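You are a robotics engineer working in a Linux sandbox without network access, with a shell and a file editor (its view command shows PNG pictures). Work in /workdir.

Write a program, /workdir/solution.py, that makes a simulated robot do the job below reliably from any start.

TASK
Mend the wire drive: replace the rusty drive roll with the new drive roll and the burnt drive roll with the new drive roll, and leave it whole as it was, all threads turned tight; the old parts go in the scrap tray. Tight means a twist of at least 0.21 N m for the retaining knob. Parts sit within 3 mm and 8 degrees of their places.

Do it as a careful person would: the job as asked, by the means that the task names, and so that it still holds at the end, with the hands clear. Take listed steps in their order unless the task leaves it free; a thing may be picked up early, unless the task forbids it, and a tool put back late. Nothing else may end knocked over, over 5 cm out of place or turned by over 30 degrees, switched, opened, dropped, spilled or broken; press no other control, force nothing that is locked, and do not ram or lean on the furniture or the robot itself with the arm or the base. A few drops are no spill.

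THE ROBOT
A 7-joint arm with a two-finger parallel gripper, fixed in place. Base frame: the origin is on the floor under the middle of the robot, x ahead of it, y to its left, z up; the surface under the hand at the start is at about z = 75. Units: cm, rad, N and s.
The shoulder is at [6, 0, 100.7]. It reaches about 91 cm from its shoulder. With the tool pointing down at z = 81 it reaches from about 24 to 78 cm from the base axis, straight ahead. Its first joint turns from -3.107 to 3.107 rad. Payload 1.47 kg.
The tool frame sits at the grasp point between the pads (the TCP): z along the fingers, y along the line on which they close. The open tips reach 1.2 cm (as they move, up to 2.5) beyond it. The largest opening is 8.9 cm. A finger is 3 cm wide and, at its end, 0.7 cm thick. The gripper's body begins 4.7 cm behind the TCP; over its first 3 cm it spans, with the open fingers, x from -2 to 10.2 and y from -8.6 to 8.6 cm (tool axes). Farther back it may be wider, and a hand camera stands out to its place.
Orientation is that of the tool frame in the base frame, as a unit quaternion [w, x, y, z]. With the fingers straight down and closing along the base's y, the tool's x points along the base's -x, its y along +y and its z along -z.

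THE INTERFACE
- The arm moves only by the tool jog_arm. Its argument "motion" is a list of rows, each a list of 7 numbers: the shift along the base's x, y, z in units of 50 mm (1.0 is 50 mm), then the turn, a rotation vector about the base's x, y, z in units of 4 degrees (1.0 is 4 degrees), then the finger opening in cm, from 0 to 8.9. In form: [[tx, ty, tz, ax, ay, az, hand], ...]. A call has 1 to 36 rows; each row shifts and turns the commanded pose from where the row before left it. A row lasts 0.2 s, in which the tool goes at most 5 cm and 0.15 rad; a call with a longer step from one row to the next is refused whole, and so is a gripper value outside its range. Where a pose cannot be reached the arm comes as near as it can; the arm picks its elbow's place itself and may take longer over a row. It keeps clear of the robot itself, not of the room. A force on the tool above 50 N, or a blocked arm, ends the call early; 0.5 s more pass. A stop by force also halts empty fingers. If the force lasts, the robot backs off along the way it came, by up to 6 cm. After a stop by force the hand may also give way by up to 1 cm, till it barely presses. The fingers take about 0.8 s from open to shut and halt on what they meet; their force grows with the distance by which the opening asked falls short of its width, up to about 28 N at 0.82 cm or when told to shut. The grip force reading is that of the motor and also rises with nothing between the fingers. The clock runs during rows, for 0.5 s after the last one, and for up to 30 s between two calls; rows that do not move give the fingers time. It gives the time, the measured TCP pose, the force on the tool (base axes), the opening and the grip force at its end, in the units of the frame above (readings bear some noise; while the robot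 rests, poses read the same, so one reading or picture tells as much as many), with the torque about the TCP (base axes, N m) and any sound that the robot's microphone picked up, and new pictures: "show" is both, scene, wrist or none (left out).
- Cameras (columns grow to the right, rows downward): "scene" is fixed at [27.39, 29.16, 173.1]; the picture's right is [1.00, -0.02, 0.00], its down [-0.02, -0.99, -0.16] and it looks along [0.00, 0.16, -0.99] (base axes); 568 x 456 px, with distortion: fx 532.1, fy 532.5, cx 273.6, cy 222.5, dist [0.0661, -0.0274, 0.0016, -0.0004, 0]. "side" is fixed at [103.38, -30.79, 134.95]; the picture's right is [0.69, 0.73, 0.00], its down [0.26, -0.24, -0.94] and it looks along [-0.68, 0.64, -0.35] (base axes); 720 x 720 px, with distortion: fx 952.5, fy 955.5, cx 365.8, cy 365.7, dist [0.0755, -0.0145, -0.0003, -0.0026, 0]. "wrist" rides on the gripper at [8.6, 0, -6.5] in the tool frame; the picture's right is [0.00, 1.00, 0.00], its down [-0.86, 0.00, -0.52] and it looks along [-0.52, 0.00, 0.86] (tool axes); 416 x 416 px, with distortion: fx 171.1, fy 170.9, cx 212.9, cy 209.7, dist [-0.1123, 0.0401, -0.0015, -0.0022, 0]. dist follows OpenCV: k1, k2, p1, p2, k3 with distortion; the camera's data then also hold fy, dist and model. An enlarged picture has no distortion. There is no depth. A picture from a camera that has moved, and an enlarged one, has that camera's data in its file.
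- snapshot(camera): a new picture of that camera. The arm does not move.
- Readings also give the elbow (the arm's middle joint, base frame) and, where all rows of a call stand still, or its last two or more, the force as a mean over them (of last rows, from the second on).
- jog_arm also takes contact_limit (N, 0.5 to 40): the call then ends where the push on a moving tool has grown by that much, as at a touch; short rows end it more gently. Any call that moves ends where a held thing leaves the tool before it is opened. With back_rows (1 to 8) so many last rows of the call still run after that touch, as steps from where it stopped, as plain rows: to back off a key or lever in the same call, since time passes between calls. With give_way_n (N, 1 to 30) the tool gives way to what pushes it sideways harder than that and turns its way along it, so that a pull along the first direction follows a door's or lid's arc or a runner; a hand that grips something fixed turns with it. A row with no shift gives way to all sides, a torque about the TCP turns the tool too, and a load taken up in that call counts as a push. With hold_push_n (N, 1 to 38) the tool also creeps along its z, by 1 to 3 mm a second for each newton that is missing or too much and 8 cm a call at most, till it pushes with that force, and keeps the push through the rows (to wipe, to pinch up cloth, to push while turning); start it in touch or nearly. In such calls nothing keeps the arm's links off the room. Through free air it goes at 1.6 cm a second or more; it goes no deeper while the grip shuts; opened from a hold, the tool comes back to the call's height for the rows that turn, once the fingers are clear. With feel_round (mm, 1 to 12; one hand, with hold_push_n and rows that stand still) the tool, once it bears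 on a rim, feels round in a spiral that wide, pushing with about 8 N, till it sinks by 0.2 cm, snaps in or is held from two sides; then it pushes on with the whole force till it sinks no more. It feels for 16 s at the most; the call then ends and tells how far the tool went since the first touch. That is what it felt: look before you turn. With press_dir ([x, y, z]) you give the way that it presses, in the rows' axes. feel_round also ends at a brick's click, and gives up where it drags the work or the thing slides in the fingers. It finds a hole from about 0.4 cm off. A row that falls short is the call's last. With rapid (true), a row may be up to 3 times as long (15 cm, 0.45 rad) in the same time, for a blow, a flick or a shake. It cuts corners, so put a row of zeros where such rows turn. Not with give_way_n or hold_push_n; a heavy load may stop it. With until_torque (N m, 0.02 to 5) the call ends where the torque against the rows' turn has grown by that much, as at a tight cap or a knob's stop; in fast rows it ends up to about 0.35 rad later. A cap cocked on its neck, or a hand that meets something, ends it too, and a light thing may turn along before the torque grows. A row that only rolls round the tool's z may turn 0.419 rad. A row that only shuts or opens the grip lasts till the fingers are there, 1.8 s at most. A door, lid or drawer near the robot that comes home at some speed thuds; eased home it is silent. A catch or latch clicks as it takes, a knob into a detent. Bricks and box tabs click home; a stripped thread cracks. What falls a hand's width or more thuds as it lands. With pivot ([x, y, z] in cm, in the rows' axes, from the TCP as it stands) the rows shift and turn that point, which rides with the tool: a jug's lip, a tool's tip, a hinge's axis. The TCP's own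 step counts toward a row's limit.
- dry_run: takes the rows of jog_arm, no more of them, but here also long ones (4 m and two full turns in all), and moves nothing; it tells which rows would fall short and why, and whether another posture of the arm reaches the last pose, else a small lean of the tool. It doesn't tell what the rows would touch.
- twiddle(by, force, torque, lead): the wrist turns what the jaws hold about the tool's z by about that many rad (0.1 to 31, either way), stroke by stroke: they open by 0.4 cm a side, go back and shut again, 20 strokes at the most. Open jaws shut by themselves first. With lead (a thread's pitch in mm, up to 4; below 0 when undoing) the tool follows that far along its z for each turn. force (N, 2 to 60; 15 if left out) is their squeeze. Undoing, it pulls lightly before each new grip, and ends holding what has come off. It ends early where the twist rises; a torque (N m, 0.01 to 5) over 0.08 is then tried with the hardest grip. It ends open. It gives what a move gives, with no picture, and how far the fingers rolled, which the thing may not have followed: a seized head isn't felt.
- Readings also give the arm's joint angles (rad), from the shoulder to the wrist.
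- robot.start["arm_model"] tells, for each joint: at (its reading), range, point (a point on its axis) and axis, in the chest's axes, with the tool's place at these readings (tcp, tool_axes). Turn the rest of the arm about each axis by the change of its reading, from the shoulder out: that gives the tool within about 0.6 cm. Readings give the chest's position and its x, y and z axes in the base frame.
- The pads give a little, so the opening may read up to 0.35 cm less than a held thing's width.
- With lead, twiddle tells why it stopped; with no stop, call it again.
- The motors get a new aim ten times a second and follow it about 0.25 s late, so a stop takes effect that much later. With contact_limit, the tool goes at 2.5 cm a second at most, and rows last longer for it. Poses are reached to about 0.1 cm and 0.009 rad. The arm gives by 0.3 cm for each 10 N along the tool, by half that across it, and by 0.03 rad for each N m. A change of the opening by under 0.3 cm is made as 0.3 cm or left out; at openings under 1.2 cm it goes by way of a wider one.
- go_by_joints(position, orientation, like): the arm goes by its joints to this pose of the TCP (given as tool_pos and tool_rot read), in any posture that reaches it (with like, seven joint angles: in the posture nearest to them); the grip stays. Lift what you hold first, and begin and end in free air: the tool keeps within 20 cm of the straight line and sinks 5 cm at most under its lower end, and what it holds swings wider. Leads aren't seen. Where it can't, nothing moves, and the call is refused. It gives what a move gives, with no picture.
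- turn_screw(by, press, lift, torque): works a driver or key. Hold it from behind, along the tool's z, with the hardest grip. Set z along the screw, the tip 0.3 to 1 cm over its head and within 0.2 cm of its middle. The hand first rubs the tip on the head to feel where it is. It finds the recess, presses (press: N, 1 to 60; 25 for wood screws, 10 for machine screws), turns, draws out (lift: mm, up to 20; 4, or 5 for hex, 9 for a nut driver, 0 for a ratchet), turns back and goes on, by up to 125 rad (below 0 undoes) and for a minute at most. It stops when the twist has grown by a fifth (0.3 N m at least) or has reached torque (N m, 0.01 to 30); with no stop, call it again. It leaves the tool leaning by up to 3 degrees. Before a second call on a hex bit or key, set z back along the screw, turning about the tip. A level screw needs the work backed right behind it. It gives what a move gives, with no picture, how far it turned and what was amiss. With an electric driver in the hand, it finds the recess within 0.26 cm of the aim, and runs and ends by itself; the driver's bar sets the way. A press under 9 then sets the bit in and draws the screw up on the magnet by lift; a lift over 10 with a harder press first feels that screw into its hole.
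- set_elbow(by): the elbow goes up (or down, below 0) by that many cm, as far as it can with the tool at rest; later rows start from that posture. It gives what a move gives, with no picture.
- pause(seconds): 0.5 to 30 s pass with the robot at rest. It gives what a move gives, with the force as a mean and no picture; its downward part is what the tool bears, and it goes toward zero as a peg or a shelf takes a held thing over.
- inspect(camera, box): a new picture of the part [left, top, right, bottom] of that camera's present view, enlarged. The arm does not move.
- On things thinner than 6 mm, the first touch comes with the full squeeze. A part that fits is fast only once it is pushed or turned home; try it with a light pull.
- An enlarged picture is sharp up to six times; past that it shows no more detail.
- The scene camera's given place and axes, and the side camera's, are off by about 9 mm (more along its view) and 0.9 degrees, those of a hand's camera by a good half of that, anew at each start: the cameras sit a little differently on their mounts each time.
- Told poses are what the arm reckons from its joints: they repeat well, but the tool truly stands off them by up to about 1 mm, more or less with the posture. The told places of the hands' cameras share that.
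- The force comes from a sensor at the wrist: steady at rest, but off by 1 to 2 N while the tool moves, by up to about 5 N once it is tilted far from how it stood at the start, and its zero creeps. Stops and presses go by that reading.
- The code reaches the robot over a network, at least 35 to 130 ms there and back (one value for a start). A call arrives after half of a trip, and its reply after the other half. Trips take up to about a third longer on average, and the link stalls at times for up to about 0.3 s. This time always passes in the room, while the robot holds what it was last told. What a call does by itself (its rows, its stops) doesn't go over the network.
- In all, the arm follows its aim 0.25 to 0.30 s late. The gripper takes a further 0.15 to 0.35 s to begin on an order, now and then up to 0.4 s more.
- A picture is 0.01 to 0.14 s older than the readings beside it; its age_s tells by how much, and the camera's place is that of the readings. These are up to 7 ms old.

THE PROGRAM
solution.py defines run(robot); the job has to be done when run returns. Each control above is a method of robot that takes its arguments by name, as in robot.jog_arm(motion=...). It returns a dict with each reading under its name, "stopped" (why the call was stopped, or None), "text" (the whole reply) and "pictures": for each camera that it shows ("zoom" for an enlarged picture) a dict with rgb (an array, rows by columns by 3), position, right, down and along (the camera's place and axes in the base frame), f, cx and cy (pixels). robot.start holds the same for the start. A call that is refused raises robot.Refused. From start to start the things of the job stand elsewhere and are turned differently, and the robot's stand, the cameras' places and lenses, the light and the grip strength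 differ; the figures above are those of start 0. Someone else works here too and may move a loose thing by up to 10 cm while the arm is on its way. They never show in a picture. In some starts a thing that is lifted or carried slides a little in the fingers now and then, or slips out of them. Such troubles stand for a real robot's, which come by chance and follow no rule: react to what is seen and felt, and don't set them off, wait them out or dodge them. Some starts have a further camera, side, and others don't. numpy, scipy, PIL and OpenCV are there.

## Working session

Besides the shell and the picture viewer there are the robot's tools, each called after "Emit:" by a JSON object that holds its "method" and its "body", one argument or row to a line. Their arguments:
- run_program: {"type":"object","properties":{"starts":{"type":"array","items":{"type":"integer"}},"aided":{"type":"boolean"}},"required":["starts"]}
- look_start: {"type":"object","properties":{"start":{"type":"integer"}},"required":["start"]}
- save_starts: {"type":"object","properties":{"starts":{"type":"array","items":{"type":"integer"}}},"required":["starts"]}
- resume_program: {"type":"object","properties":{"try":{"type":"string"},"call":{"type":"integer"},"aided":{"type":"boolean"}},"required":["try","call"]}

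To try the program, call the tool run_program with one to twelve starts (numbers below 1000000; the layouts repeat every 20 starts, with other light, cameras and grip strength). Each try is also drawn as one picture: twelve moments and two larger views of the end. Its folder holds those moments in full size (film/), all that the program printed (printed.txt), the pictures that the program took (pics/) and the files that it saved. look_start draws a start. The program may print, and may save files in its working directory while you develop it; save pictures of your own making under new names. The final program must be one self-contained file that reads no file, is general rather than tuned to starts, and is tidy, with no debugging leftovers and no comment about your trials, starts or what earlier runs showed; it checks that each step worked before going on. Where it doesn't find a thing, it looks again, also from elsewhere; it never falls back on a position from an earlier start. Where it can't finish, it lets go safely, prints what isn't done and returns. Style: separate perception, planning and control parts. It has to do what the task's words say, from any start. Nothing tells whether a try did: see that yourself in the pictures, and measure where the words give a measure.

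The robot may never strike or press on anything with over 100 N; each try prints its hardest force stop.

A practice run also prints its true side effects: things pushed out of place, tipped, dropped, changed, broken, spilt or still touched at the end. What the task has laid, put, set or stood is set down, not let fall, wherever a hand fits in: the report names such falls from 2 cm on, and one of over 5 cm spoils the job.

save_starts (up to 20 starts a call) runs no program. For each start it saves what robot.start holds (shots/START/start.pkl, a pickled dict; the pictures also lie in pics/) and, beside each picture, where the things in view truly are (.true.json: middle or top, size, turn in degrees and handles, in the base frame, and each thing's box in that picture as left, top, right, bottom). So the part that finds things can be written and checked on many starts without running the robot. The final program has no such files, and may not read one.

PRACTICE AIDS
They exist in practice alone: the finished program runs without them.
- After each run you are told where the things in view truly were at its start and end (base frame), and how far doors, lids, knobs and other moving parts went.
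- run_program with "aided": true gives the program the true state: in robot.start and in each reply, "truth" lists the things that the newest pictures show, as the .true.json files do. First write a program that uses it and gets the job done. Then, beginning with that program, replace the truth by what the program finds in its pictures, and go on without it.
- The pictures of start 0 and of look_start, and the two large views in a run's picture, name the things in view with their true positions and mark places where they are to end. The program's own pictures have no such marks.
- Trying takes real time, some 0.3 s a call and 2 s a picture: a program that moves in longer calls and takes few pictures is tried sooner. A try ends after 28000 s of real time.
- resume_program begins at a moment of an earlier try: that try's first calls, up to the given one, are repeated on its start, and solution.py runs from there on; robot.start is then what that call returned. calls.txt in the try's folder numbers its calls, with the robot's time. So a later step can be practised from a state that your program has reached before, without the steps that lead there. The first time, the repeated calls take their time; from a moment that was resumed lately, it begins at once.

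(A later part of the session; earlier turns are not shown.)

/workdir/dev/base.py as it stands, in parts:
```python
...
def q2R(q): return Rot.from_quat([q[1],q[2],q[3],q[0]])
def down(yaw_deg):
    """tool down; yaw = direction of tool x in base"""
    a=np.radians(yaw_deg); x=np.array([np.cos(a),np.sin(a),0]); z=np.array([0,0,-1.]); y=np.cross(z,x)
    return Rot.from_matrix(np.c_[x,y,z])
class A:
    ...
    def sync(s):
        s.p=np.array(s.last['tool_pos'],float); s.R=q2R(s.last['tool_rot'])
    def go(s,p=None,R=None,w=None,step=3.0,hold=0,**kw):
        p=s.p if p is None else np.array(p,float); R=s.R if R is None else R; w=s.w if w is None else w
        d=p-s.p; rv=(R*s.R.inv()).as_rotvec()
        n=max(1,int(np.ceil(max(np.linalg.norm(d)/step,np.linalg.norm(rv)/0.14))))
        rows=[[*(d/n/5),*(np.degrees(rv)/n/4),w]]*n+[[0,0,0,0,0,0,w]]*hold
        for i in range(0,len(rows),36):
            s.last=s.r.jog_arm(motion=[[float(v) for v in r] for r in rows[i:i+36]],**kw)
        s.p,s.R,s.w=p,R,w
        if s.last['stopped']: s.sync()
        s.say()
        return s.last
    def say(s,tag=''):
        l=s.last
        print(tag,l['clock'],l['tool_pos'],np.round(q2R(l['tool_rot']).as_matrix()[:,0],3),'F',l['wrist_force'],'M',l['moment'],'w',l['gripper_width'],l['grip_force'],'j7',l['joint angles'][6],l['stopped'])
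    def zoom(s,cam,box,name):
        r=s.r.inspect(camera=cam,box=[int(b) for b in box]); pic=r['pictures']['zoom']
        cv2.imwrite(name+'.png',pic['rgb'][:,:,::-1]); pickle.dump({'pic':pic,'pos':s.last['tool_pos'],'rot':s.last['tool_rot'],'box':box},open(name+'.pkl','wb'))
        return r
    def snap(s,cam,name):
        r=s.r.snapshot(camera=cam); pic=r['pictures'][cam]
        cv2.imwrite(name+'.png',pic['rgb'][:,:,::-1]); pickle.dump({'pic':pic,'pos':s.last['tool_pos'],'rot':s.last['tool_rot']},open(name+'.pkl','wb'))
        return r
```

```bash
cd /workdir/runs/003_start0; grep touch printed.txt; sed -n 1,25p printed.txt | cut -c1-150; python3 -c "
import cv2,numpy as np
a=[cv2.resize(cv2.imread(n+'.png'),(600,600),interpolation=cv2.INTER_CUBIC) for n in ['z_grip','z_grip2','w_grip2']]
cv2.imwrite('/workdir/pics/t.png',np.hstack(a))
"
```

```text
touch 8.9 [11.99, 48.99, 76.28] 8.87 [0.2, 0.2, 0.3]
touch 6.0 [12.98, 51.02, 77.15] 6.01 [0.1, -0.5, 0.5]
touch 5.0 [13.01, 51.02, 77.34] 4.99 [0.1, -0.2, 0.7]
touch 4.0 [13.02, 50.98, 77.47] 4.0 [0.2, 0.0, 0.4]
touch 3.0 [13.0, 51.0, 77.54] 3.01 [0.1, -0.1, 0.6]
touch 2.0 [13.01, 50.97, 77.59] 2.01 [0.2, 0.2, 0.3]
touch 0.0 [12.99, 51.07, 77.48] 0.0 [0.2, -0.1, 0.2]
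 1.4 [13.0, 51.08, 99.99] [-1.     0.     0.002] F [0.4, 0.3, 0.2] M [-0.03, 0.05, 0.0] w 8.87 0.1 j7 -1.714 None
 2.8 [12.0, 50.98, 99.98] [-1.     0.002  0.   ] F [0.3, 0.3, 0.2] M [-0.05, 0.04, 0.0] w 8.87 0.0 j7 -1.691 None
 5.0 [12.01, 49.03, 79.05] [-1.     0.002  0.   ] F [0.1, 0.2, 0.3] M [-0.03, 0.03, 0.0] w 8.87 0.1 j7 -1.717 None
 10.4 [11.99, 48.99, 76.28] [-1.     0.002  0.   ] F [0.2, 0.2, 0.3] M [-0.02, 0.03, -0.01] w 8.87 0.0 j7 -1.717 stopped in row 25: the force on the t
touch 8.9 [11.99, 48.99, 76.28] 8.87 [0.2, 0.2, 0.3]
clock: 10.4
tool_pos: [11.99, 48.99, 76.28]
tool_rot: [0.0, 0.001, 1.0, 0.001]
wrist_force: [0.2, 0.2, 0.3]
moment: [-0.02, 0.03, -0.01]
gripper_width: 8.87
grip_force: 0.0
joint angles: [1.501, 0.414, -0.051, 2.152, 0.037, 0.576, -1.717]
elbow: [7.41, 16.51, 125.4]
joints allow a turn about the tool's z of: [3.142, -2.094]
chest position: [-0.01, 0.0, 100.69]
chest axes: [[1.0, 0.0, 0.0], [0.0, 1.0, 0.0], [0.0, 0.0, 1.0]]
stopped in row 25: the force on the tool changed by as much as was asked; the commanded pose now lies on the row's line, as far along as the tool got
 11.2 [11.97, 48.94, 79.02] [-1.  0.  0.] F [0.5, 0.5, 0.2] M [-0.08, 0.09, 0.0] w 8.87 0.0 j7 -1.71 None
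 12.6 [12.97, 50.96, 79.01] [-1.  0. -0.] F [0.1, 0.1, 0.0] M [-0.01, 0.01, 0.0] w 6.01 0.1 j7 -1.726 None
 16.7 [12.98, 51.02, 77.15] [-1.  0. -0.] F [0.1, -0.5, 0.5] M [0.03, 0.01, -0.01] w 6.01 0.0 j7 -1.724 stopped in row 18: the force on the tool chang
touch 6.0 [12.98, 51.02, 77.15] 6.01 [0.1, -0.5, 0.5]
 17.5 [13.07, 50.92, 78.99] [-1.  0. -0.] F [0.0, -0.1, -0.2] M [0.01, 0.01, 0.0] w 6.01 0.1 j7 -1.723 None
 18.9 [13.07, 50.96, 79.02] [-1.  0. -0.] F [0.3, -0.1, -0.2] M [0.01, 0.05, 0.0] w 4.99 0.1 j7 -1.723 None
 22.7 [13.01, 51.02, 77.34] [-1.     0.002 -0.   ] F [0.1, -0.2, 0.7] M [-0.01, 0.02, 0.0] w 4.99 0.1 j7 -1.719 stopped in row 16: the force on the to
```

View /workdir/pics/t.png

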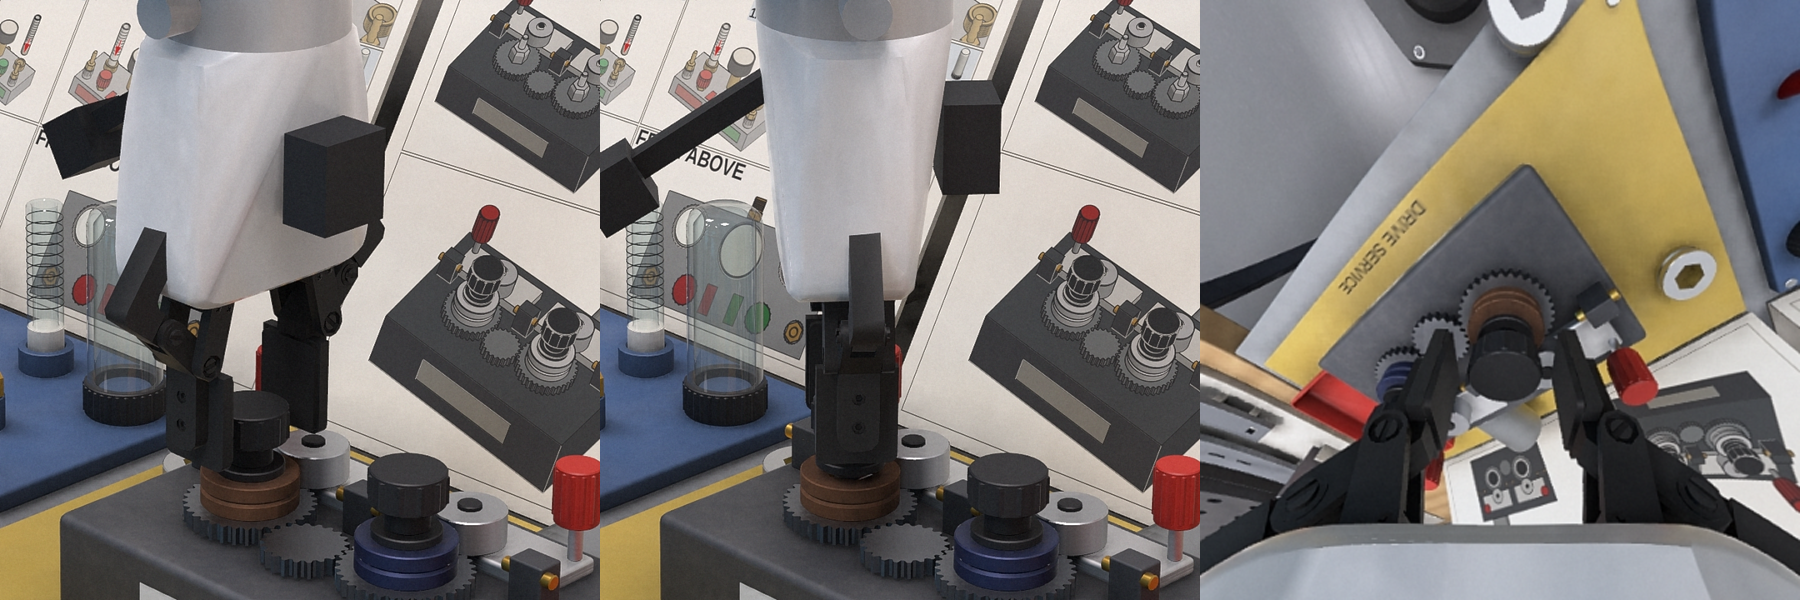

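```bash
cd /workdir; tail -5 runs/003_start0/calls.txt; cat > dev/e3.py <<'EOF'
def tr(l,key):
    for t in l.get('truth',[]):
        if key in t['name']: print('    ',t['name'],t.get('centre'),t.get('yaw'),t.get('tilt'),t.get('foot_top_z'))
def brief(r):
    print(' | '.join(l for l in r['text'].split('\n') if not l.startswith(('chest','elbow'))))
def run(robot):
    a=A(robot)
    for i in range(4):
        r=robot.twiddle(by=-20,force=30,lead=-1.5); a.last=r; a.sync(); brief(r)
        tr(a.snap('wrist','w_grip%d'%i),'retaining')
        if r['gripper_width']<3.2: break
    a.w=0
    a.go(a.p+[0,0,3],step=0.5)
    a.go([22.3,50,91],down(-90))
    a.zoom('side',[340,300,520,500],'z_off')
    a.zoom('wrist',[143,160,283,300],'w_off')
    tr(a.last,'retaining')
EOF
cat dev/base.py dev/e3.py > solution.py
```

```text
27 51.9 s inspect
28 52.0 s snapshot
29 114.9 s twiddle
30 114.9 s inspect
31 115.0 s snapshot
```

Emit:
{"method": "resume_program", "body": {
  "try": "003_start0",
  "call": 29,
  "aided": true
}}

```text
start 0: the program ran to its end; ended at 241 s after 8 calls; force stops 0; side effects: wd knob is still touched; picture: runs/004_start0/film.png
truly, at the start (base frame, cm): new drive roll middle [11.8, 41.4, 74.7], turned 65.0 degrees; new drive roll middle [11.7, 60.4, 75.7], turned 58.0 degrees; retaining knob middle [22.3, 52.3, 83.6], turned 0.0 degrees; retaining knob middle [30.7, 52.3, 83.6], turned 0.0 degrees; rusty drive roll middle [22.3, 52.3, 81.5], turned 0.0 degrees; burnt drive roll middle [30.7, 52.3, 81.5], turned 0.0 degrees; scrap tray top [44.1, 56.0, 75.4], turned 0.0 degrees; red valve knob middle [0.2, 48.0, 75.9], turned 0.0 degrees; red float middle [3.3, 53.5, 75.9], turned 0.0 degrees; tube cover middle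 [2.5, 64.0, 80.1], turned 0.0 degrees; hose tail middle [-0.7, 58.0, 77.5], turned 0.0 degrees; flow tube middle [-4.0, 64.8, 79.2], turned 0.0 degrees; flow meter block middle [-15.0, 53.0, 78.3], turned 0.0 degrees; pressure gauge middle [-15.0, 64.5, 77.5], turned 0.0 degrees; wire drive middle [26.5, 56.5, 79.8], turned 0.0 degrees; sintered filter middle [-21.2, 62.0, 75.9], turned 0.0 degrees
truly, at the end (base frame, cm): new drive roll middle [11.8, 41.4, 74.7], turned 65.0 degrees; new drive roll middle [11.7, 60.4, 75.7], turned 58.0 degrees; retaining knob middle [22.2, 49.9, 88.7], turned 90.0 degrees; retaining knob middle [30.7, 52.3, 83.6], turned 0.0 degrees; rusty drive roll middle [22.3, 52.3, 81.5], turned 0.0 degrees; burnt drive roll middle [30.7, 52.3, 81.5], turned 0.0 degrees; scrap tray top [44.1, 56.0, 75.4], turned 0.0 degrees; wire drive middle [26.5, 56.5, 79.8], turned 0.0 degrees; red float middle [3.3, 53.5, 75.9], turned 0.0 degrees; tube cover middle [2.5, 64.0, 80.1], turned 0.0 degrees; red valve knob middle [0.2, 48.0, 75.9], turned 0.0 degrees; scrap tray middle [44.1, 56.0, 76.2], turned 0.0 degrees; hose tail middle [-0.7, 58.0, 77.5], turned 0.0 degrees; wire drive leaflet middle [28.5, 79.2, 87.3], turned 0.0 degrees; flow tube middle [-4.0, 64.8, 79.2], turned 0.0 degrees; flow meter block middle [-15.0, 53.0, 78.3], turned 0.0 degrees
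clock: 178.3 | tool_pos: [22.38, 52.27, 86.38] | tool_rot: [0.001, -0.644, 0.765, 0.001] | wrist_force: [0.0, 0.2, 0.0] | mean force: [0.05, 0.15, -0.11] | moment: [-0.04, 0.0, -0.01] | gripper_width: 4.43 | grip_force: 0.1 | joint angles: [0.435, 0.586, 0.974, 1.845, -0.569, 1.016, -2.896] | fingers rolled: -13.09 | strokes: 5
     retaining knob [22.3, 52.3, 84.1] 80.0 0 [82.7, 85.5]
     retaining knob [30.7, 52.3, 83.6] 0.0 0 [82.2, 85.0]
clock: 238.1 | tool_pos: [22.34, 52.34, 87.17] | tool_rot: [0.002, -0.644, 0.765, -0.003] | wrist_force: [0.0, 0.2, -0.4] | moment: [-0.01, 0.0, 0.0] | gripper_width: 3.01 | grip_force: 28.0 | joint angles: [0.405, 0.607, 1.028, 1.826, -0.604, 1.059, -2.873] | fingers rolled: -12.566 | strokes: 5 | stopped: it has come off its thread and is still held
     retaining knob [22.3, 52.3, 84.8] 80.0 0 [83.4, 86.2]
     retaining knob [30.7, 52.3, 83.6] 0.0 0 [82.2, 85.0]
 240.0 [22.33, 52.29, 90.29] [-0.17  -0.985  0.001] F [0.1, -0.2, -0.1] M [0.04, 0.01, 0.01] w 3.01 27.9 j7 -2.901 None
 241.0 [22.26, 49.9, 91.05] [ 0. -1.  0.] F [0.0, -0.5, -0.5] M [0.08, -0.01, 0.01] w 3.01 28.0 j7 -3.06 None
     retaining knob [22.2, 49.9, 88.7] 90.0 1 [87.3, 90.1]
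     retaining knob [30.7, 52.3, 83.6] 0.0 0 [82.2, 85.0]
```

```bash
cd /workdir; cat >> dev/base.py <<'EOF'
def tr(l,key):
    for t in l.get('truth',[]):
        if key in t['name']: print('    ',t['name'],t.get('centre'),t.get('yaw'),t.get('tilt'),t.get('foot_top_z'))
def brief(r):
    print(' | '.join(l for l in r['text'].split('\n') if not l.startswith(('chest','elbow','joint a','tool_rot'))))
def pix(pic,P):
    d=np.array(P,float)-pic['position']; c=np.array([d@pic['right'],d@pic['down'],d@pic['along']])
    x,y=c[0]/c[2],c[1]/c[2]
    if 'dist' in pic:
        k1,k2,p1,p2,k3=pic['dist']; r2=x*x+y*y; g=1+k1*r2+k2*r2*r2+k3*r2**3
        x,y=x*g+2*p1*x*y+p2*(r2+2*x*x),y*g+p1*(r2+2*y*y)+2*p2*x*y
    return np.array([pic['f']*x+pic['cx'],pic.get('fy',pic['f'])*y+pic['cy']]),c[2]
def zoom_at(a,cam,P,half,name):
    pic=dict(a.r.start['pictures'][cam])
    if cam=='wrist':
        R=q2R(a.last['tool_rot']); R0=q2R(a.r.start['tool_rot']); T=R*R0.inv()
        pic['position']=a.last['tool_pos']+T.apply(pic['position']-a.r.start['tool_pos'])
        for k in ['right','down','along']: pic[k]=T.apply(pic[k])
    u,z=pix(pic,P); h=half*pic['f']/z
    return a.zoom(cam,[u[0]-h,u[1]-h,u[0]+h,u[1]+h],name)
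EOF
cat runs/004_start0/calls.txt | tail -8; cat > dev/e4.py <<'EOF'
def run(robot):
    a=A(robot); a.w=0
    zoom_at(a,'wrist',a.p-[0,0,2.3],3,'w_knob_held')
    a.go([34.0,49.0,91],down(-110))
    a.go([34.0,49.0,84.5])
    a.go([34.0,49.0,82.5],step=0.1,contact_limit=3)
    a.go(w=4.5,hold=2)
    a.go([34.0,49.0,91])
    tr(zoom_at(a,'side',[27,52,82],9,'z_parked'),'retaining')
    a.go([22.3,52.3,88],down(-90),w=4.9)
    zoom_at(a,'wrist',[22.3,52.3,82],3.2,'w_stud')
    a.go([22.3,52.3,83.6])
    zoom_at(a,'side',[22.3,52.3,82],6,'z_rollgrip')
    a.go(w=0,hold=2)
    a.go(a.p+[0,0,1.0],step=0.2)
    a.go(a.p+[0,0,3.0],step=0.5)
    a.go(a.p+[0,0,4.0])
    tr(zoom_at(a,'wrist',a.p-[0,0,2],3.2,'w_roll_held'),'rusty')
    a.go([44.1,53,91],down(-90))
    a.go([44.1,53,79.5])
    a.go([44.1,53,77.0],step=0.1,contact_limit=3)
    a.go(w=5.0,hold=2)
    a.go([44.1,53,91])
    tr(zoom_at(a,'wrist',[44.1,55,76],9,'w_tray'),'rusty')
    a.go([22.3,52.3,88],down(-90),w=8.9)
    zoom_at(a,'wrist',[22.3,52.3,82],3.2,'w_shaft')
    zoom_at(a,'side',[22.3,52.3,82],5,'z_shaft')
EOF
cat dev/base.py dev/e4.py > solution.py
```

```text
30 178.3 s twiddle
31 178.4 s snapshot
32 238.1 s twiddle
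33 238.2 s snapshot
34 240.0 s jog_arm
35 241.0 s jog_arm
36 241.0 s inspect
37 241.1 s inspect
```

Emit:
{"method": "resume_program", "body": {
  "try": "004_start0",
  "call": 35,
  "aided": true
}}

```text
start 0: the program crashed; ended at 241 s after 0 calls; force stops 0; side effects: wd knob is still touched; picture: runs/005_start0/film.png
truly, at the start (base frame, cm): new drive roll middle [11.8, 41.4, 74.7], turned 65.0 degrees; new drive roll middle [11.7, 60.4, 75.7], turned 58.0 degrees; retaining knob middle [22.3, 52.3, 83.6], turned 0.0 degrees; retaining knob middle [30.7, 52.3, 83.6], turned 0.0 degrees; rusty drive roll middle [22.3, 52.3, 81.5], turned 0.0 degrees; burnt drive roll middle [30.7, 52.3, 81.5], turned 0.0 degrees; scrap tray top [44.1, 56.0, 75.4], turned 0.0 degrees; red valve knob middle [0.2, 48.0, 75.9], turned 0.0 degrees; red float middle [3.3, 53.5, 75.9], turned 0.0 degrees; tube cover middle [2.5, 64.0, 80.1], turned 0.0 degrees; hose tail middle [-0.7, 58.0, 77.5], turned 0.0 degrees; flow tube middle [-4.0, 64.8, 79.2], turned 0.0 degrees; flow meter block middle [-15.0, 53.0, 78.3], turned 0.0 degrees; pressure gauge middle [-15.0, 64.5, 77.5], turned 0.0 degrees; wire drive middle [26.5, 56.5, 79.8], turned 0.0 degrees; sintered filter middle [-21.2, 62.0, 75.9], turned 0.0 degrees
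truly, at the end (base frame, cm): new drive roll middle [11.8, 41.4, 74.7], turned 65.0 degrees; new drive roll middle [11.7, 60.4, 75.7], turned 58.0 degrees; retaining knob middle [22.2, 49.9, 88.7], turned 90.0 degrees; retaining knob middle [30.7, 52.3, 83.6], turned 0.0 degrees; rusty drive roll middle [22.3, 52.3, 81.5], turned 0.0 degrees; burnt drive roll middle [30.7, 52.3, 81.5], turned 0.0 degrees; scrap tray top [44.1, 56.0, 75.4], turned 0.0 degrees; wire drive middle [26.5, 56.5, 79.8], turned 0.0 degrees; red float middle [3.3, 53.5, 75.9], turned 0.0 degrees; tube cover middle [2.5, 64.0, 80.1], turned 0.0 degrees; red valve knob middle [0.2, 48.0, 75.9], turned 0.0 degrees; scrap tray middle [44.1, 56.0, 76.2], turned 0.0 degrees; hose tail middle [-0.7, 58.0, 77.5], turned 0.0 degrees; wire drive leaflet middle [28.5, 79.2, 87.3], turned 0.0 degrees; flow tube middle [-4.0, 64.8, 79.2], turned 0.0 degrees; flow meter block middle [-15.0, 53.0, 78.3], turned 0.0 degrees
Traceback (most recent call last):
  File "solution.py", line 59, in run
    zoom_at(a,'wrist',a.p-[0,0,2.3],3,'w_knob_held')
    ~~~~~~~^^^^^^^^^^^^^^^^^^^^^^^^^^^^^^^^^^^^^^^^^
  File "solution.py", line 50, in zoom_at
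    pic=dict(a.r.start['pictures'][cam])
             ~~~~~~~~~~~~~~~~~~~~~^^^^^
KeyError: 'wrist'
```

```bash
cd /workdir; python3 - <<'EOF'
s=open('dev/base.py').read()
s=s.replace("""    pic=dict(a.r.start['pictures'][cam])
    if cam=='wrist':
        R=q2R(a.last['tool_rot']); R0=q2R(a.r.start['tool_rot']); T=R*R0.inv()
        pic['position']=a.last['tool_pos']+T.apply(pic['position']-a.r.start['tool_pos'])
""","""    if not hasattr(a,'cams'): a.cams={}
    if cam not in a.cams: a.cams[cam]=(a.r.snapshot(camera=cam)['pictures'][cam],a.last)
    pic,l0=a.cams[cam]; pic=dict(pic)
    if cam=='wrist':
        R=q2R(a.last['tool_rot']); R0=q2R(l0['tool_rot']); T=R*R0.inv()
        pic['position']=a.last['tool_pos']+T.apply(pic['position']-l0['tool_pos'])
""")
open('dev/base.py','w').write(s)
EOF
cat dev/base.py dev/e4.py > solution.py
```

```text
(no output)
```

Emit:
{"method": "resume_program", "body": {
  "try": "004_start0",
  "call": 35,
  "aided": true
}}

```text
start 0: the program ran to its end; ended at 270 s after 29 calls; force stops 2, the hardest at 57 N; side effects: wd drive was pushed out of place; picture: runs/006_start0/film.png
truly, at the start (base frame, cm): new drive roll middle [11.8, 41.4, 74.7], turned 65.0 degrees; new drive roll middle [11.7, 60.4, 75.7], turned 58.0 degrees; retaining knob middle [22.3, 52.3, 83.6], turned 0.0 degrees; retaining knob middle [30.7, 52.3, 83.6], turned 0.0 degrees; rusty drive roll middle [22.3, 52.3, 81.5], turned 0.0 degrees; burnt drive roll middle [30.7, 52.3, 81.5], turned 0.0 degrees; scrap tray top [44.1, 56.0, 75.4], turned 0.0 degrees; red valve knob middle [0.2, 48.0, 75.9], turned 0.0 degrees; red float middle [3.3, 53.5, 75.9], turned 0.0 degrees; tube cover middle [2.5, 64.0, 80.1],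 turned 0.0 degrees; hose tail middle [-0.7, 58.0, 77.5], turned 0.0 degrees; flow tube middle [-4.0, 64.8, 79.2], turned 0.0 degrees; flow meter block middle [-15.0, 53.0, 78.3], turned 0.0 degrees; pressure gauge middle [-15.0, 64.5, 77.5], turned 0.0 degrees; wire drive middle [26.5, 56.5, 79.8], turned 0.0 degrees; sintered filter middle [-21.2, 62.0, 75.9], turned 0.0 degrees
truly, at the end (base frame, cm): new drive roll middle [11.8, 41.4, 74.7], turned 65.0 degrees; new drive roll middle [7.5, 61.3, 75.5], turned 69.0 degrees; retaining knob middle [25.7, 48.1, 81.4], turned 56.0 degrees; retaining knob middle [22.5, 51.9, 83.6], turned -12.0 degrees; rusty drive roll middle [38.7, 54.7, 77.0], turned -177.0 degrees; burnt drive roll middle [22.5, 51.9, 81.5], turned -11.0 degrees; scrap tray top [44.3, 56.0, 75.4], turned 0.0 degrees; wire drive middle [19.2, 56.8, 79.8], turned -11.0 degrees; red float middle [3.3, 53.5, 75.9], turned 0.0 degrees; scrap tray middle [44.3, 56.0, 76.2], turned 0.0 degrees; tube cover middle [2.5, 64.0, 80.1], turned 0.0 degrees; red valve knob middle [0.2, 48.0, 75.9], turned 0.0 degrees; hose tail middle [-0.7, 58.0, 77.5], turned 0.0 degrees; wire drive leaflet middle [28.5, 79.2, 87.3], turned 0.0 degrees; flow tube middle [-4.0, 64.8, 79.2], turned 0.0 degrees; bracket web middle [59.2, 59.0, 78.1], turned 90.0 degrees
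w 3.01 27.4 j7 -2.857 stopped in row 9: the force on the tool changed by as much as was asked; the commanded pose now lies on the row's line, as far along as the tool got
 247.7 [34.36, 48.88, 83.75] [-0.345 -0.938  0.002] F [4.2, -1.6, -1.1] M [-0.04, -0.02, -0.04] w 4.4 0.1 j7 -2.855 None
 248.9 [33.94, 48.96, 91.04] [-0.339 -0.941 -0.002] F [-0.1, -0.1, -0.2] M [0.03, -0.01, 0.0] w 4.43 0.0 j7 -2.915 None
     retaining knob [34.0, 49.1, 81.4] 70.0 0 [80.0, 82.8]
     retaining knob [30.7, 52.3, 83.6] 0.0 0 [82.2, 85.0]
 250.7 [22.24, 52.27, 88.05] [-0.003 -1.     0.001] F [0.3, 0.0, -0.1] M [0.01, 0.03, 0.0] w 4.84 0.1 j7 -2.981 None
 251.7 [22.18, 52.27, 83.62] [-0.003 -1.     0.003] F [0.1, 0.2, 0.0] M [-0.02, 0.03, 0.02] w 4.84 0.0 j7 -2.943 None
 253.6 [22.33, 52.27, 83.64] [-0.006 -1.     0.001] F [2.5, -0.4, 0.5] M [0.01, -0.01, 0.0] w 3.91 28.3 j7 -2.943 None
 255.2 [22.32, 52.25, 84.52] [-0.006 -1.     0.003] F [3.3, 0.3, -1.9] M [0.05, -0.05, 0.0] w 3.91 27.7 j7 -2.95 None
 257.0 [22.26, 52.27, 87.6] [-0.006 -1.     0.003] F [0.0, -0.2, -1.1] M [0.03, -0.01, 0.0] w 3.91 27.8 j7 -2.978 None
 257.9 [22.28, 52.25, 91.64] [-0.006 -1.     0.003] F [0.4, -0.1, -0.9] M [0.03, 0.05, 0.0] w 3.91 28.2 j7 -3.012 None
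     rusty drive roll [22.2, 52.3, 89.5] 0.0 0 [88.8, 90.2]
 260.0 [37.6, 52.75, 91.21] [-0.007 -1.    -0.001] F [0.3, 0.1, -0.9] M [-0.01, 0.05, 0.01] w 3.91 28.0 j7 -3.06 None
 261.6 [37.66, 52.79, 84.35] [ 0.008 -0.999 -0.042] F [0.1, -3.0, 3.4] M [-0.01, 0.1, 0.05] w 3.97 27.5 j7 -3.063 stopped in row 4: the force on the tool passed its limit at 57 N (the readings are from after the stop); the commanded pose is now the measured one
 265.6 [37.71, 52.8, 84.37] [ 0.001 -0.999 -0.044] F [0.3, -0.5, 0.5] M [0.02, 0.04, 0.0] w 3.97 27.9 j7 -3.056 stopped in row 3: the force on the tool changed by as much as was asked; the commanded pose now lies on the row's line, as far along as the tool got
 267.2 [37.71, 52.82, 84.26] [ 0.001 -0.999 -0.044] F [0.0, 0.0, 0.1] M [0.01, -0.01, 0.01] w 4.96 0.1 j7 -3.056 None
 267.9 [37.92, 52.8, 84.58] [ 0.002 -0.999 -0.042] F [0.1, 0.0, 0.4] M [0.02, 0.01, 0.0] w 4.96 0.0 j7 -3.061 None
     rusty drive roll [38.7, 54.7, 77.0] -177.0 122 [75.0, 79.1]
 270.1 [22.86, 52.44, 83.77] [-0.014 -0.999 -0.032] F [-0.2, 0.3, -0.1] M [-0.04, 0.0, 0.01] w 8.87 0.2 j7 -2.688 stopped in row 8: the force on the tool passed its limit at 50 N (the readings are from after the stop); the commanded pose is now the measured one
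```

```bash
cd /workdir; python3 - <<'EOF'
s=open('dev/base.py').read()
s=s.replace("""        a.say()""","")
s=s.replace("""        s.say()
        return s.last""","""        s.say()
        if 'contact_limit' not in kw and np.linalg.norm(np.array(s.last['tool_pos'])-p)>0.6: raise RuntimeError('short '+s.last['text'])
        return s.last""")
s=s.replace("print(tag,l['clock'],l['tool_pos'],np.round(q2R(l['tool_rot']).as_matrix()[:,0],3),'F',l['wrist_force'],'M',l['moment'],'w',l['gripper_width'],l['grip_force'],'j7',l['joint angles'][6],l['stopped'])","x=q2R(l['tool_rot']).as_matrix()[:,0]; print(tag,l['clock'],l['tool_pos'],round(float(np.degrees(np.arctan2(x[1],x[0]))),1),'F',l['wrist_force'],'M',l['moment'],'w',l['gripper_width'],l['grip_force'],'j7',l['joint angles'][6],(l['stopped'] or '')[:45])")
open('dev/base.py','w').write(s)
EOF
cat > dev/e4.py <<'EOF'
def run(robot):
    a=A(robot); a.w=0
    a.go([22.3,50,93],down(180))
    a.go([22.3,50,93],down(90))
    zoom_at(a,'wrist',a.p-[0,0,2.3],3,'w_knob_held')
    a.go([34.3,49.0,91],down(135))
    a.go([34.3,49.0,84.5])
    a.go([34.3,49.0,82.5],step=0.1,contact_limit=3)
    a.go(w=4.2,hold=2)
    a.go([34.3,49.0,91])
    tr(zoom_at(a,'side',[27,52,82],9,'z_parked'),'retaining')
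    a.go([22.3,52.3,88],down(90),w=4.9)
    zoom_at(a,'wrist',[22.3,52.3,82],3.2,'w_stud')
    a.go([22.3,52.3,83.6])
    zoom_at(a,'side',[22.3,52.3,82],6,'z_rollgrip')
    a.go(w=0,hold=2)
    a.go(a.p+[0,0,1.0],step=0.2)
    a.go(a.p+[0,0,3.0],step=0.5)
    a.go(a.p+[0,0,4.0])
    tr(zoom_at(a,'wrist',a.p-[0,0,2],3.2,'w_roll_held'),'rusty')
    a.go([44.1,53,91],down(90))
    a.go([44.1,53,79.5])
    a.go([44.1,53,77.0],step=0.1,contact_limit=3)
    a.go(w=5.0,hold=2)
    a.go([44.1,53,91])
    tr(zoom_at(a,'wrist',[44.1,55,76],9,'w_tray'),'rusty')
    a.go([22.3,52.3,91],down(90),w=8.9)
    a.go([22.3,52.3,88])
    zoom_at(a,'wrist',[22.3,52.3,82],3.2,'w_shaft')
    zoom_at(a,'side',[22.3,52.3,82],5,'z_shaft')
EOF
cat dev/base.py dev/e4.py > solution.py
```

```text
(no output)
```

Emit:
{"method": "resume_program", "body": {
  "try": "004_start0",
  "call": 35
}}

```text
start 0: the program ran to its end; ended at 279 s after 30 calls; force stops 0; side effects: none; picture: runs/007_start0/film.png
truly, at the start (base frame, cm): new drive roll middle [11.8, 41.4, 74.7], turned 65.0 degrees; new drive roll middle [11.7, 60.4, 75.7], turned 58.0 degrees; retaining knob middle [22.3, 52.3, 83.6], turned 0.0 degrees; retaining knob middle [30.7, 52.3, 83.6], turned 0.0 degrees; rusty drive roll middle [22.3, 52.3, 81.5], turned 0.0 degrees; burnt drive roll middle [30.7, 52.3, 81.5], turned 0.0 degrees; scrap tray top [44.1, 56.0, 75.4], turned 0.0 degrees; red valve knob middle [0.2, 48.0, 75.9], turned 0.0 degrees; red float middle [3.3, 53.5, 75.9], turned 0.0 degrees; tube cover middle [2.5, 64.0, 80.1], turned 0.0 degrees; hose tail middle [-0.7, 58.0, 77.5], turned 0.0 degrees; flow tube middle [-4.0, 64.8, 79.2], turned 0.0 degrees; flow meter block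 middle [-15.0, 53.0, 78.3], turned 0.0 degrees; pressure gauge middle [-15.0, 64.5, 77.5], turned 0.0 degrees; wire drive middle [26.5, 56.5, 79.8], turned 0.0 degrees; sintered filter middle [-21.2, 62.0, 75.9], turned 0.0 degrees
truly, at the end (base frame, cm): new drive roll middle [11.8, 41.4, 74.7], turned 65.0 degrees; new drive roll middle [11.7, 60.4, 75.7], turned 58.0 degrees; retaining knob middle [34.2, 49.0, 81.4], turned -46.0 degrees; retaining knob middle [30.7, 52.3, 83.6], turned 0.0 degrees; rusty drive roll middle [44.1, 53.0, 76.1], turned 0.0 degrees; burnt drive roll middle [30.7, 52.3, 81.5], turned 0.0 degrees; scrap tray top [44.1, 56.0, 75.4], turned 0.0 degrees; wire drive middle [26.5, 56.5, 79.8], turned 0.0 degrees; red float middle [3.3, 53.5, 75.9], turned 0.0 degrees; tube cover middle [2.5, 64.0, 80.1], turned 0.0 degrees; red valve knob middle [0.2, 48.0, 75.9], turned 0.0 degrees; scrap tray middle [44.1, 56.0, 76.2], turned 0.0 degrees; hose tail middle [-0.7, 58.0, 77.5], turned 0.0 degrees; wire drive leaflet middle [28.5, 79.2, 87.3], turned 0.0 degrees; flow tube middle [-4.0, 64.8, 79.2], turned 0.0 degrees; flow meter block middle [-15.0, 53.0, 78.3], turned 0.0 degrees
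 244.0 [22.34, 50.05, 92.99] 180.0 F [0.4, 0.1, 0.2] M [0.0, 0.06, 0.01] w 3.01 27.8 j7 -1.658 
 246.9 [22.32, 50.01, 93.0] 90.3 F [0.1, -0.1, -0.3] M [0.02, 0.02, 0.01] w 3.01 28.5 j7 -0.182 
 248.9 [34.29, 49.06, 91.06] 135.0 F [0.6, -0.3, -0.3] M [0.05, 0.1, 0.0] w 3.01 27.4 j7 -1.084 
 250.0 [34.23, 49.05, 84.4] 134.8 F [0.2, -0.1, -0.2] M [0.02, 0.03, 0.0] w 3.01 28.0 j7 -1.033 
 252.7 [34.24, 49.1, 83.78] 135.0 F [0.5, -0.1, 0.6] M [0.02, 0.07, 0.0] w 3.01 27.8 j7 -1.03 stopped in row 10: the force on the tool chan
 254.2 [34.24, 49.1, 83.78] 135.0 F [0.4, -0.1, 0.3] M [0.02, 0.05, 0.0] w 4.15 0.1 j7 -1.03 
 255.4 [34.32, 48.98, 91.07] 134.8 F [0.5, -0.2, 0.7] M [0.04, 0.09, 0.0] w 4.15 0.0 j7 -1.084 
 257.5 [22.32, 52.2, 88.02] 90.1 F [0.0, -0.3, 0.0] M [0.05, 0.01, 0.0] w 4.84 0.1 j7 -0.11 
 258.6 [22.32, 52.29, 83.63] 90.3 F [0.2, -0.1, 0.1] M [0.03, 0.04, 0.0] w 4.84 0.1 j7 -0.075 
 260.4 [22.34, 52.26, 83.63] 90.2 F [0.6, -0.3, 0.3] M [0.05, 0.03, 0.0] w 3.91 28.1 j7 -0.075 
 262.0 [22.34, 52.26, 84.59] 90.2 F [0.5, 0.0, -0.9] M [0.02, 0.03, 0.0] w 3.91 28.2 j7 -0.084 
 263.8 [22.33, 52.27, 87.65] 90.2 F [0.1, 0.2, -1.3] M [-0.03, 0.02, 0.0] w 3.91 28.2 j7 -0.108 
 264.8 [22.29, 52.26, 91.57] 90.2 F [0.2, -0.1, -1.1] M [0.01, 0.04, -0.01] w 3.91 28.4 j7 -0.136 
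 267.0 [44.14, 52.97, 91.01] 90.3 F [0.0, 0.0, -0.8] M [0.01, 0.02, 0.0] w 3.91 27.0 j7 -0.452 
 268.4 [44.17, 52.97, 79.64] 90.2 F [0.2, 0.8, -0.5] M [-0.1, 0.02, 0.0] w 3.91 27.8 j7 -0.415 
 272.4 [44.23, 53.04, 78.23] 90.2 F [0.1, 0.0, 0.2] M [0.01, 0.02, 0.01] w 3.91 28.0 j7 -0.414 stopped in row 17: the force on the tool chan
 274.2 [44.21, 52.95, 78.25] 90.2 F [0.2, 0.0, 0.4] M [0.01, 0.02, 0.01] w 4.96 0.1 j7 -0.414 
 275.7 [43.95, 52.94, 91.0] 90.2 F [0.3, 0.3, 0.2] M [-0.04, 0.04, 0.0] w 4.96 0.1 j7 -0.454 
 278.4 [22.21, 52.25, 90.98] 89.9 F [-0.2, 0.4, 0.1] M [-0.04, -0.03, 0.01] w 8.87 0.0 j7 -0.134 
 279.3 [22.18, 52.16, 87.95] 89.9 F [0.2, -0.1, 0.2] M [0.02, 0.03, 0.01] w 8.87 0.0 j7 -0.113
```

```bash
cd /workdir/runs/007_start0; python3 -c "
import cv2,numpy as np
a=[cv2.resize(cv2.imread(n+'.png'),(520,520),interpolation=cv2.INTER_CUBIC) for n in ['w_knob_held','w_stud','w_roll_held','w_shaft','z_shaft','z_rollgrip']]
cv2.imwrite('/workdir/pics/t.png',np.vstack([np.hstack(a[:3]),np.hstack(a[3:])]))
"; tail -3 calls.txt
```

```text
63 279.3 s jog_arm
64 279.4 s inspect
65 279.4 s inspect
```

View /workdir/pics/t.png

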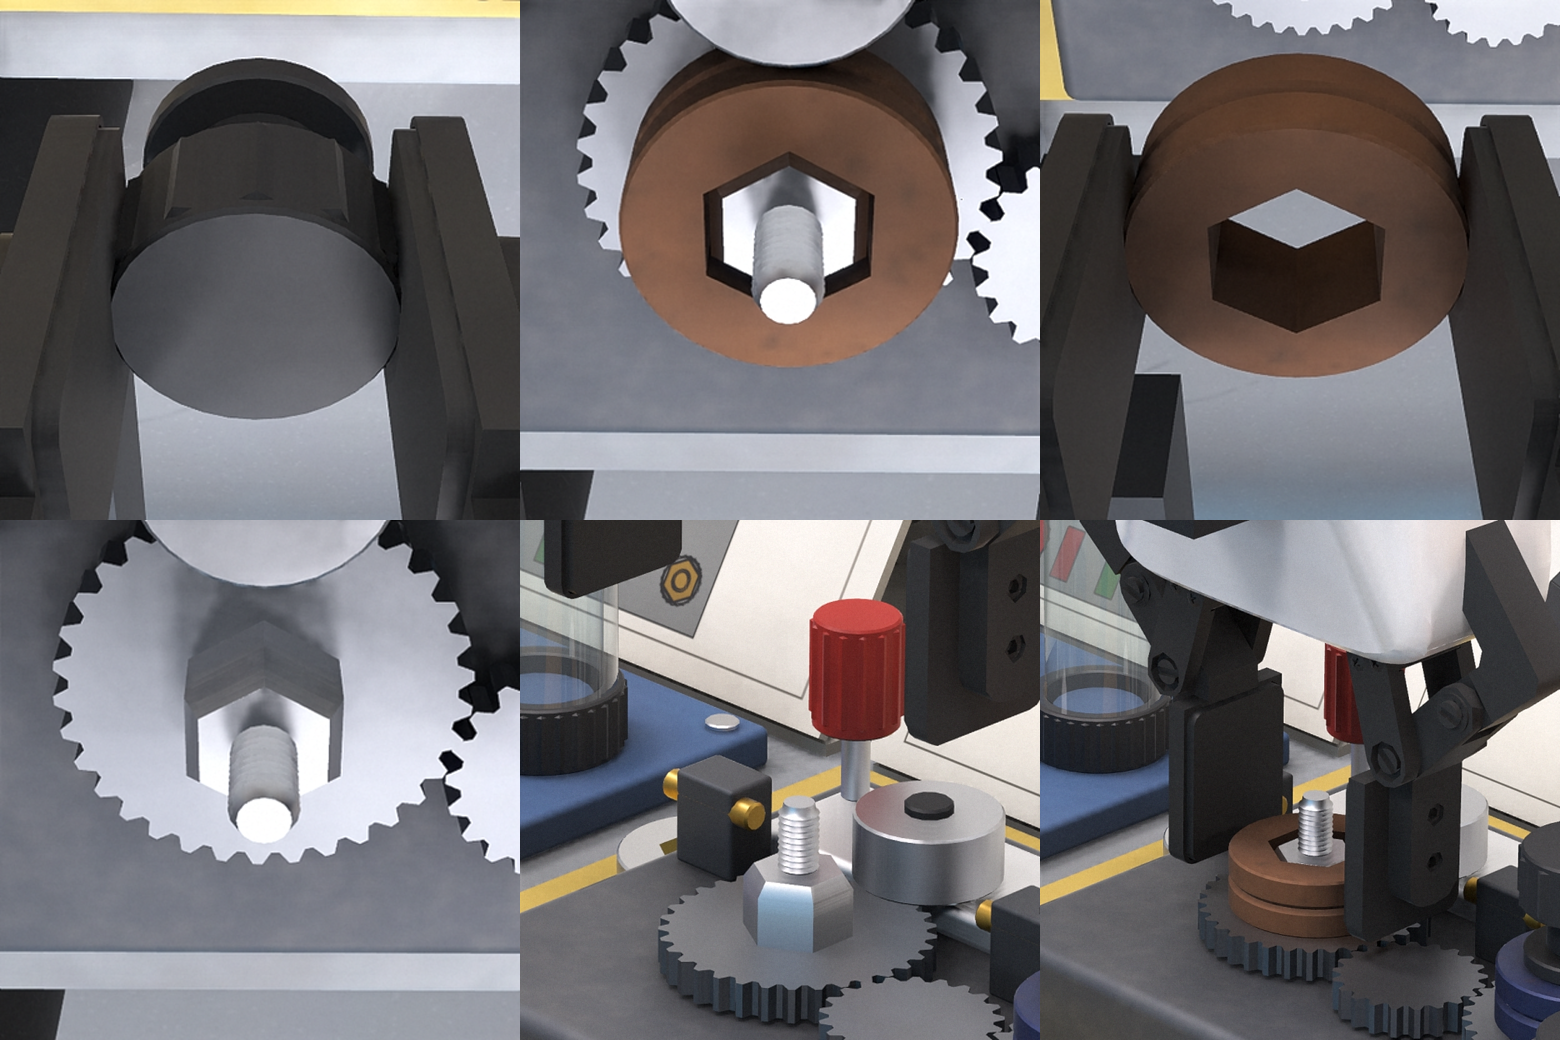

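```bash
cd /workdir; cat > dev/e5.py <<'EOF'
def look(a,P,yaw,tilt,roll,dist,half,name):
    R=down(yaw)*Rot.from_euler('yx',[tilt,roll],degrees=True)
    a.go(np.array(P)-dist*R.as_matrix()[:,2],R,hold=1)
    zoom_at(a,'wrist',P,half,name)
def run(robot):
    a=A(robot); a.w=8.9
    a.go(a.p+[0,0,4])
    C=[26.5,53.8,81]
    i=0
    for yaw,tilt,roll in [(90,0,0),(90,25,0),(90,-20,0),(90,15,20),(90,15,-20),(30,0,0),(-30,0,0),(-60,20,0),(30,20,0),(150,0,0),(210,0,0),(210,25,0)]:
        look(a,C,yaw,tilt,roll,11,11,'m%02d'%i); i+=1
    for P in [[22.3,53.5,81],[30.7,53.5,81]]:
        for yaw,tilt in [(180,0),(90,0),(90,25),(0,0)]:
            look(a,P,yaw,tilt,0,8,5,'m%02d'%i); i+=1
    for P in [[34.2,49,81.4]]:
        for yaw,tilt in [(0,0),(0,-25),(90,20)]:
            look(a,P,yaw,tilt,0,8,3,'k%02d'%i); i+=1
    a.go([20,52,98],down(90))
    for P in [[11.7,60.4,76.4]]:
        for yaw,tilt in [(180,0),(180,25)]:
            look(a,P,yaw,tilt,0,13,3,'r%02d'%i); i+=1
    a.go([20,45,100],down(180))
    for yaw in [137,47]:
      for w in [8.9,5.0]:
        a.go([30,40,100],down(yaw),w=w,hold=3)
        zoom_at(a,'side',[30,40,106],13,'g%02d'%i); i+=1
    a.go([26.5,53,100],down(90),w=8.9)
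    a.snap('wrist','wide')
EOF
cat dev/base.py dev/e5.py > solution.py
```

```text
(no output)
```

Emit:
{"method": "resume_program", "body": {
  "try": "007_start0",
  "call": 63
}}

```text
start 0: the program ran to its end; ended at 361 s after 65 calls; force stops 0; side effects: none; picture: runs/008_start0/film.png
truly, at the start (base frame, cm): new drive roll middle [11.8, 41.4, 74.7], turned 65.0 degrees; new drive roll middle [11.7, 60.4, 75.7], turned 58.0 degrees; retaining knob middle [22.3, 52.3, 83.6], turned 0.0 degrees; retaining knob middle [30.7, 52.3, 83.6], turned 0.0 degrees; rusty drive roll middle [22.3, 52.3, 81.5], turned 0.0 degrees; burnt drive roll middle [30.7, 52.3, 81.5], turned 0.0 degrees; scrap tray top [44.1, 56.0, 75.4], turned 0.0 degrees; red valve knob middle [0.2, 48.0, 75.9], turned 0.0 degrees; red float middle [3.3, 53.5, 75.9], turned 0.0 degrees; tube cover middle [2.5, 64.0, 80.1], turned 0.0 degrees; hose tail middle [-0.7, 58.0, 77.5], turned 0.0 degrees; flow tube middle [-4.0, 64.8, 79.2], turned 0.0 degrees; flow meter block middle [-15.0, 53.0, 78.3], turned 0.0 degrees; pressure gauge middle [-15.0, 64.5, 77.5], turned 0.0 degrees; wire drive middle [26.5, 56.5, 79.8], turned 0.0 degrees; sintered filter middle [-21.2, 62.0, 75.9], turned 0.0 degrees
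truly, at the end (base frame, cm): new drive roll middle [11.8, 41.4, 74.7], turned 65.0 degrees; new drive roll middle [11.7, 60.4, 75.7], turned 58.0 degrees; retaining knob middle [34.2, 49.0, 81.4], turned -46.0 degrees; retaining knob middle [30.7, 52.3, 83.6], turned 0.0 degrees; rusty drive roll middle [44.1, 53.0, 76.1], turned 0.0 degrees; burnt drive roll middle [30.7, 52.3, 81.5], turned 0.0 degrees; scrap tray top [44.1, 56.0, 75.4], turned 0.0 degrees; wire drive middle [26.5, 56.5, 79.8], turned 0.0 degrees; scrap tray middle [44.1, 56.0, 76.2], turned 0.0 degrees; wire drive leaflet middle [28.5, 79.2, 87.3], turned 0.0 degrees; tube cover middle [2.5, 64.0, 80.1], turned 0.0 degrees; red float middle [3.3, 53.5, 75.9], turned 0.0 degrees; hose tail middle [-0.7, 58.0, 77.5], turned 0.0 degrees; red valve knob middle [0.2, 48.0, 75.9], turned 0.0 degrees; flow tube middle [-4.0, 64.8, 79.2], turned 0.0 degrees; bracket web middle [59.2, 59.0, 78.1], turned 90.0 degrees
 
 295.9 [26.53, 53.91, 91.96] -30.0 F [-0.1, -0.1, -0.2] M [0.02, -0.01, 0.0] w 8.87 0.1 j7 1.843 
 297.7 [24.6, 57.17, 91.29] -60.1 F [0.4, -0.3, 0.2] M [0.06, 0.06, -0.01] w 8.87 0.1 j7 2.503 
 301.0 [23.31, 51.99, 91.34] 30.0 F [0.2, 0.0, 0.4] M [-0.01, 0.05, 0.0] w 8.87 0.2 j7 1.157 
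 305.0 [26.55, 53.88, 91.98] 150.1 F [0.1, -0.2, 0.1] M [0.02, 0.01, 0.0] w 8.87 0.0 j7 -1.169 
 307.5 [26.52, 53.88, 91.98] -150.1 F [0.1, 0.1, -0.2] M [-0.01, 0.02, -0.01] w 8.87 0.0 j7 -2.133 
 309.4 [30.57, 56.2, 90.97] -150.2 F [0.2, -0.2, -0.1] M [0.02, 0.05, -0.02] w 8.87 0.0 j7 -2.379 
 311.3 [22.32, 53.53, 88.98] -179.7 F [-0.2, -0.1, 0.1] M [0.02, -0.02, 0.0] w 8.87 0.0 j7 -1.56 
 314.6 [22.28, 53.57, 88.96] 90.0 F [0.1, -0.1, 0.2] M [0.02, 0.02, 0.0] w 8.87 0.0 j7 -0.105 
 316.2 [22.32, 50.19, 88.23] 90.1 F [-0.4, 0.0, -0.3] M [0.02, -0.04, -0.02] w 8.87 0.1 j7 -0.511 
 319.5 [22.34, 53.57, 88.88] -0.1 F [0.4, -0.2, 0.2] M [0.02, 0.06, 0.01] w 8.87 0.1 j7 1.396 
 324.9 [30.85, 53.58, 88.94] -179.9 F [0.1, 0.1, 0.0] M [-0.01, 0.01, 0.0] w 8.87 0.1 j7 -1.672 
 328.2 [30.81, 53.58, 88.99] 90.2 F [0.2, 0.1, 0.1] M [-0.01, 0.04, 0.01] w 8.87 0.0 j7 -0.227 
 329.8 [30.8, 50.17, 88.18] 90.2 F [-0.4, 0.0, -0.2] M [0.01, -0.04, -0.02] w 8.87 0.0 j7 -0.567 
 333.1 [30.85, 53.5, 88.89] 0.2 F [0.3, -0.1, 0.2] M [0.03, 0.04, 0.0] w 8.87 0.0 j7 1.241 
 334.4 [34.28, 49.03, 89.35] 0.3 F [0.2, 0.0, 0.2] M [0.0, 0.04, 0.0] w 8.87 0.1 j7 1.136 
 336.0 [37.74, 48.97, 88.49] 0.2 F [0.2, 0.2, -0.5] M [-0.02, 0.07, 0.02] w 8.87 0.0 j7 0.897 
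 339.5 [34.31, 46.31, 88.83] 90.1 F [-0.2, 0.0, 0.3] M [0.0, -0.01, 0.0] w 8.87 0.1 j7 -0.698 
 341.5 [20.11, 52.0, 97.84] 90.5 F [0.0, -0.2, 0.2] M [0.03, 0.01, 0.01] w 8.87 0.1 j7 -0.126 
 344.6 [11.81, 60.45, 89.23] -179.9 F [0.2, 0.1, 0.2] M [0.0, 0.02, 0.0] w 8.87 0.0 j7 -1.316 
 346.4 [17.34, 60.44, 88.02] -179.6 F [0.3, 0.0, -0.4] M [0.0, 0.06, 0.0] w 8.87 0.1 j7 -1.63 
 348.6 [20.08, 45.08, 99.82] -179.9 F [0.2, -0.1, -0.2] M [0.01, 0.03, 0.01] w 8.87 0.0 j7 -1.709 
 351.0 [30.1, 40.08, 99.82] 137.3 F [0.1, -0.2, -0.2] M [0.04, 0.02, 0.01] w 8.87 0.0 j7 -1.229 
 353.4 [30.1, 40.08, 99.82] 137.3 F [0.1, -0.2, -0.1] M [0.03, 0.02, 0.01] w 4.96 0.0 j7 -1.229 
 357.0 [30.15, 40.12, 99.86] 47.1 F [0.0, -0.2, -0.2] M [0.04, 0.01, 0.01] w 8.87 0.0 j7 0.276 
 358.9 [30.15, 40.11, 99.86] 47.1 F [0.2, -0.2, -0.1] M [0.03, 0.03, 0.01] w 4.96 0.0 j7 0.276 
 360.8 [26.71, 53.06, 99.88] 90.2 F [0.1, 0.2, 0.2] M [-0.03, 0.02, 0.0] w 8.87 0.0 j7 -0.63
```

```bash
cd /workdir/runs/008_start0; ls *.png | tr '\n' ' '; python3 -c "
import cv2,numpy as np
a=[cv2.resize(cv2.imread('m%02d.png'%n),(400,400),interpolation=cv2.INTER_AREA) for n in [0,1,2,3,6,10,13,14]]
g=[cv2.resize(cv2.imread('g%02d.png'%n),(400,400),interpolation=cv2.INTER_AREA) for n in [25,26,27,28]]
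cv2.imwrite('/workdir/pics/t.png',np.vstack([np.hstack(a[:4]),np.hstack(a[4:]),np.hstack(g)]))
"
```

```text
film.png g25.png g26.png g27.png g28.png k20.png k21.png k22.png m00.png m01.png m02.png m03.png m04.png m05.png m06.png m07.png m08.png m09.png m10.png m11.png m12.png m13.png m14.png m15.png m16.png m17.png m18.png m19.png r23.png r24.png wide.png 
```

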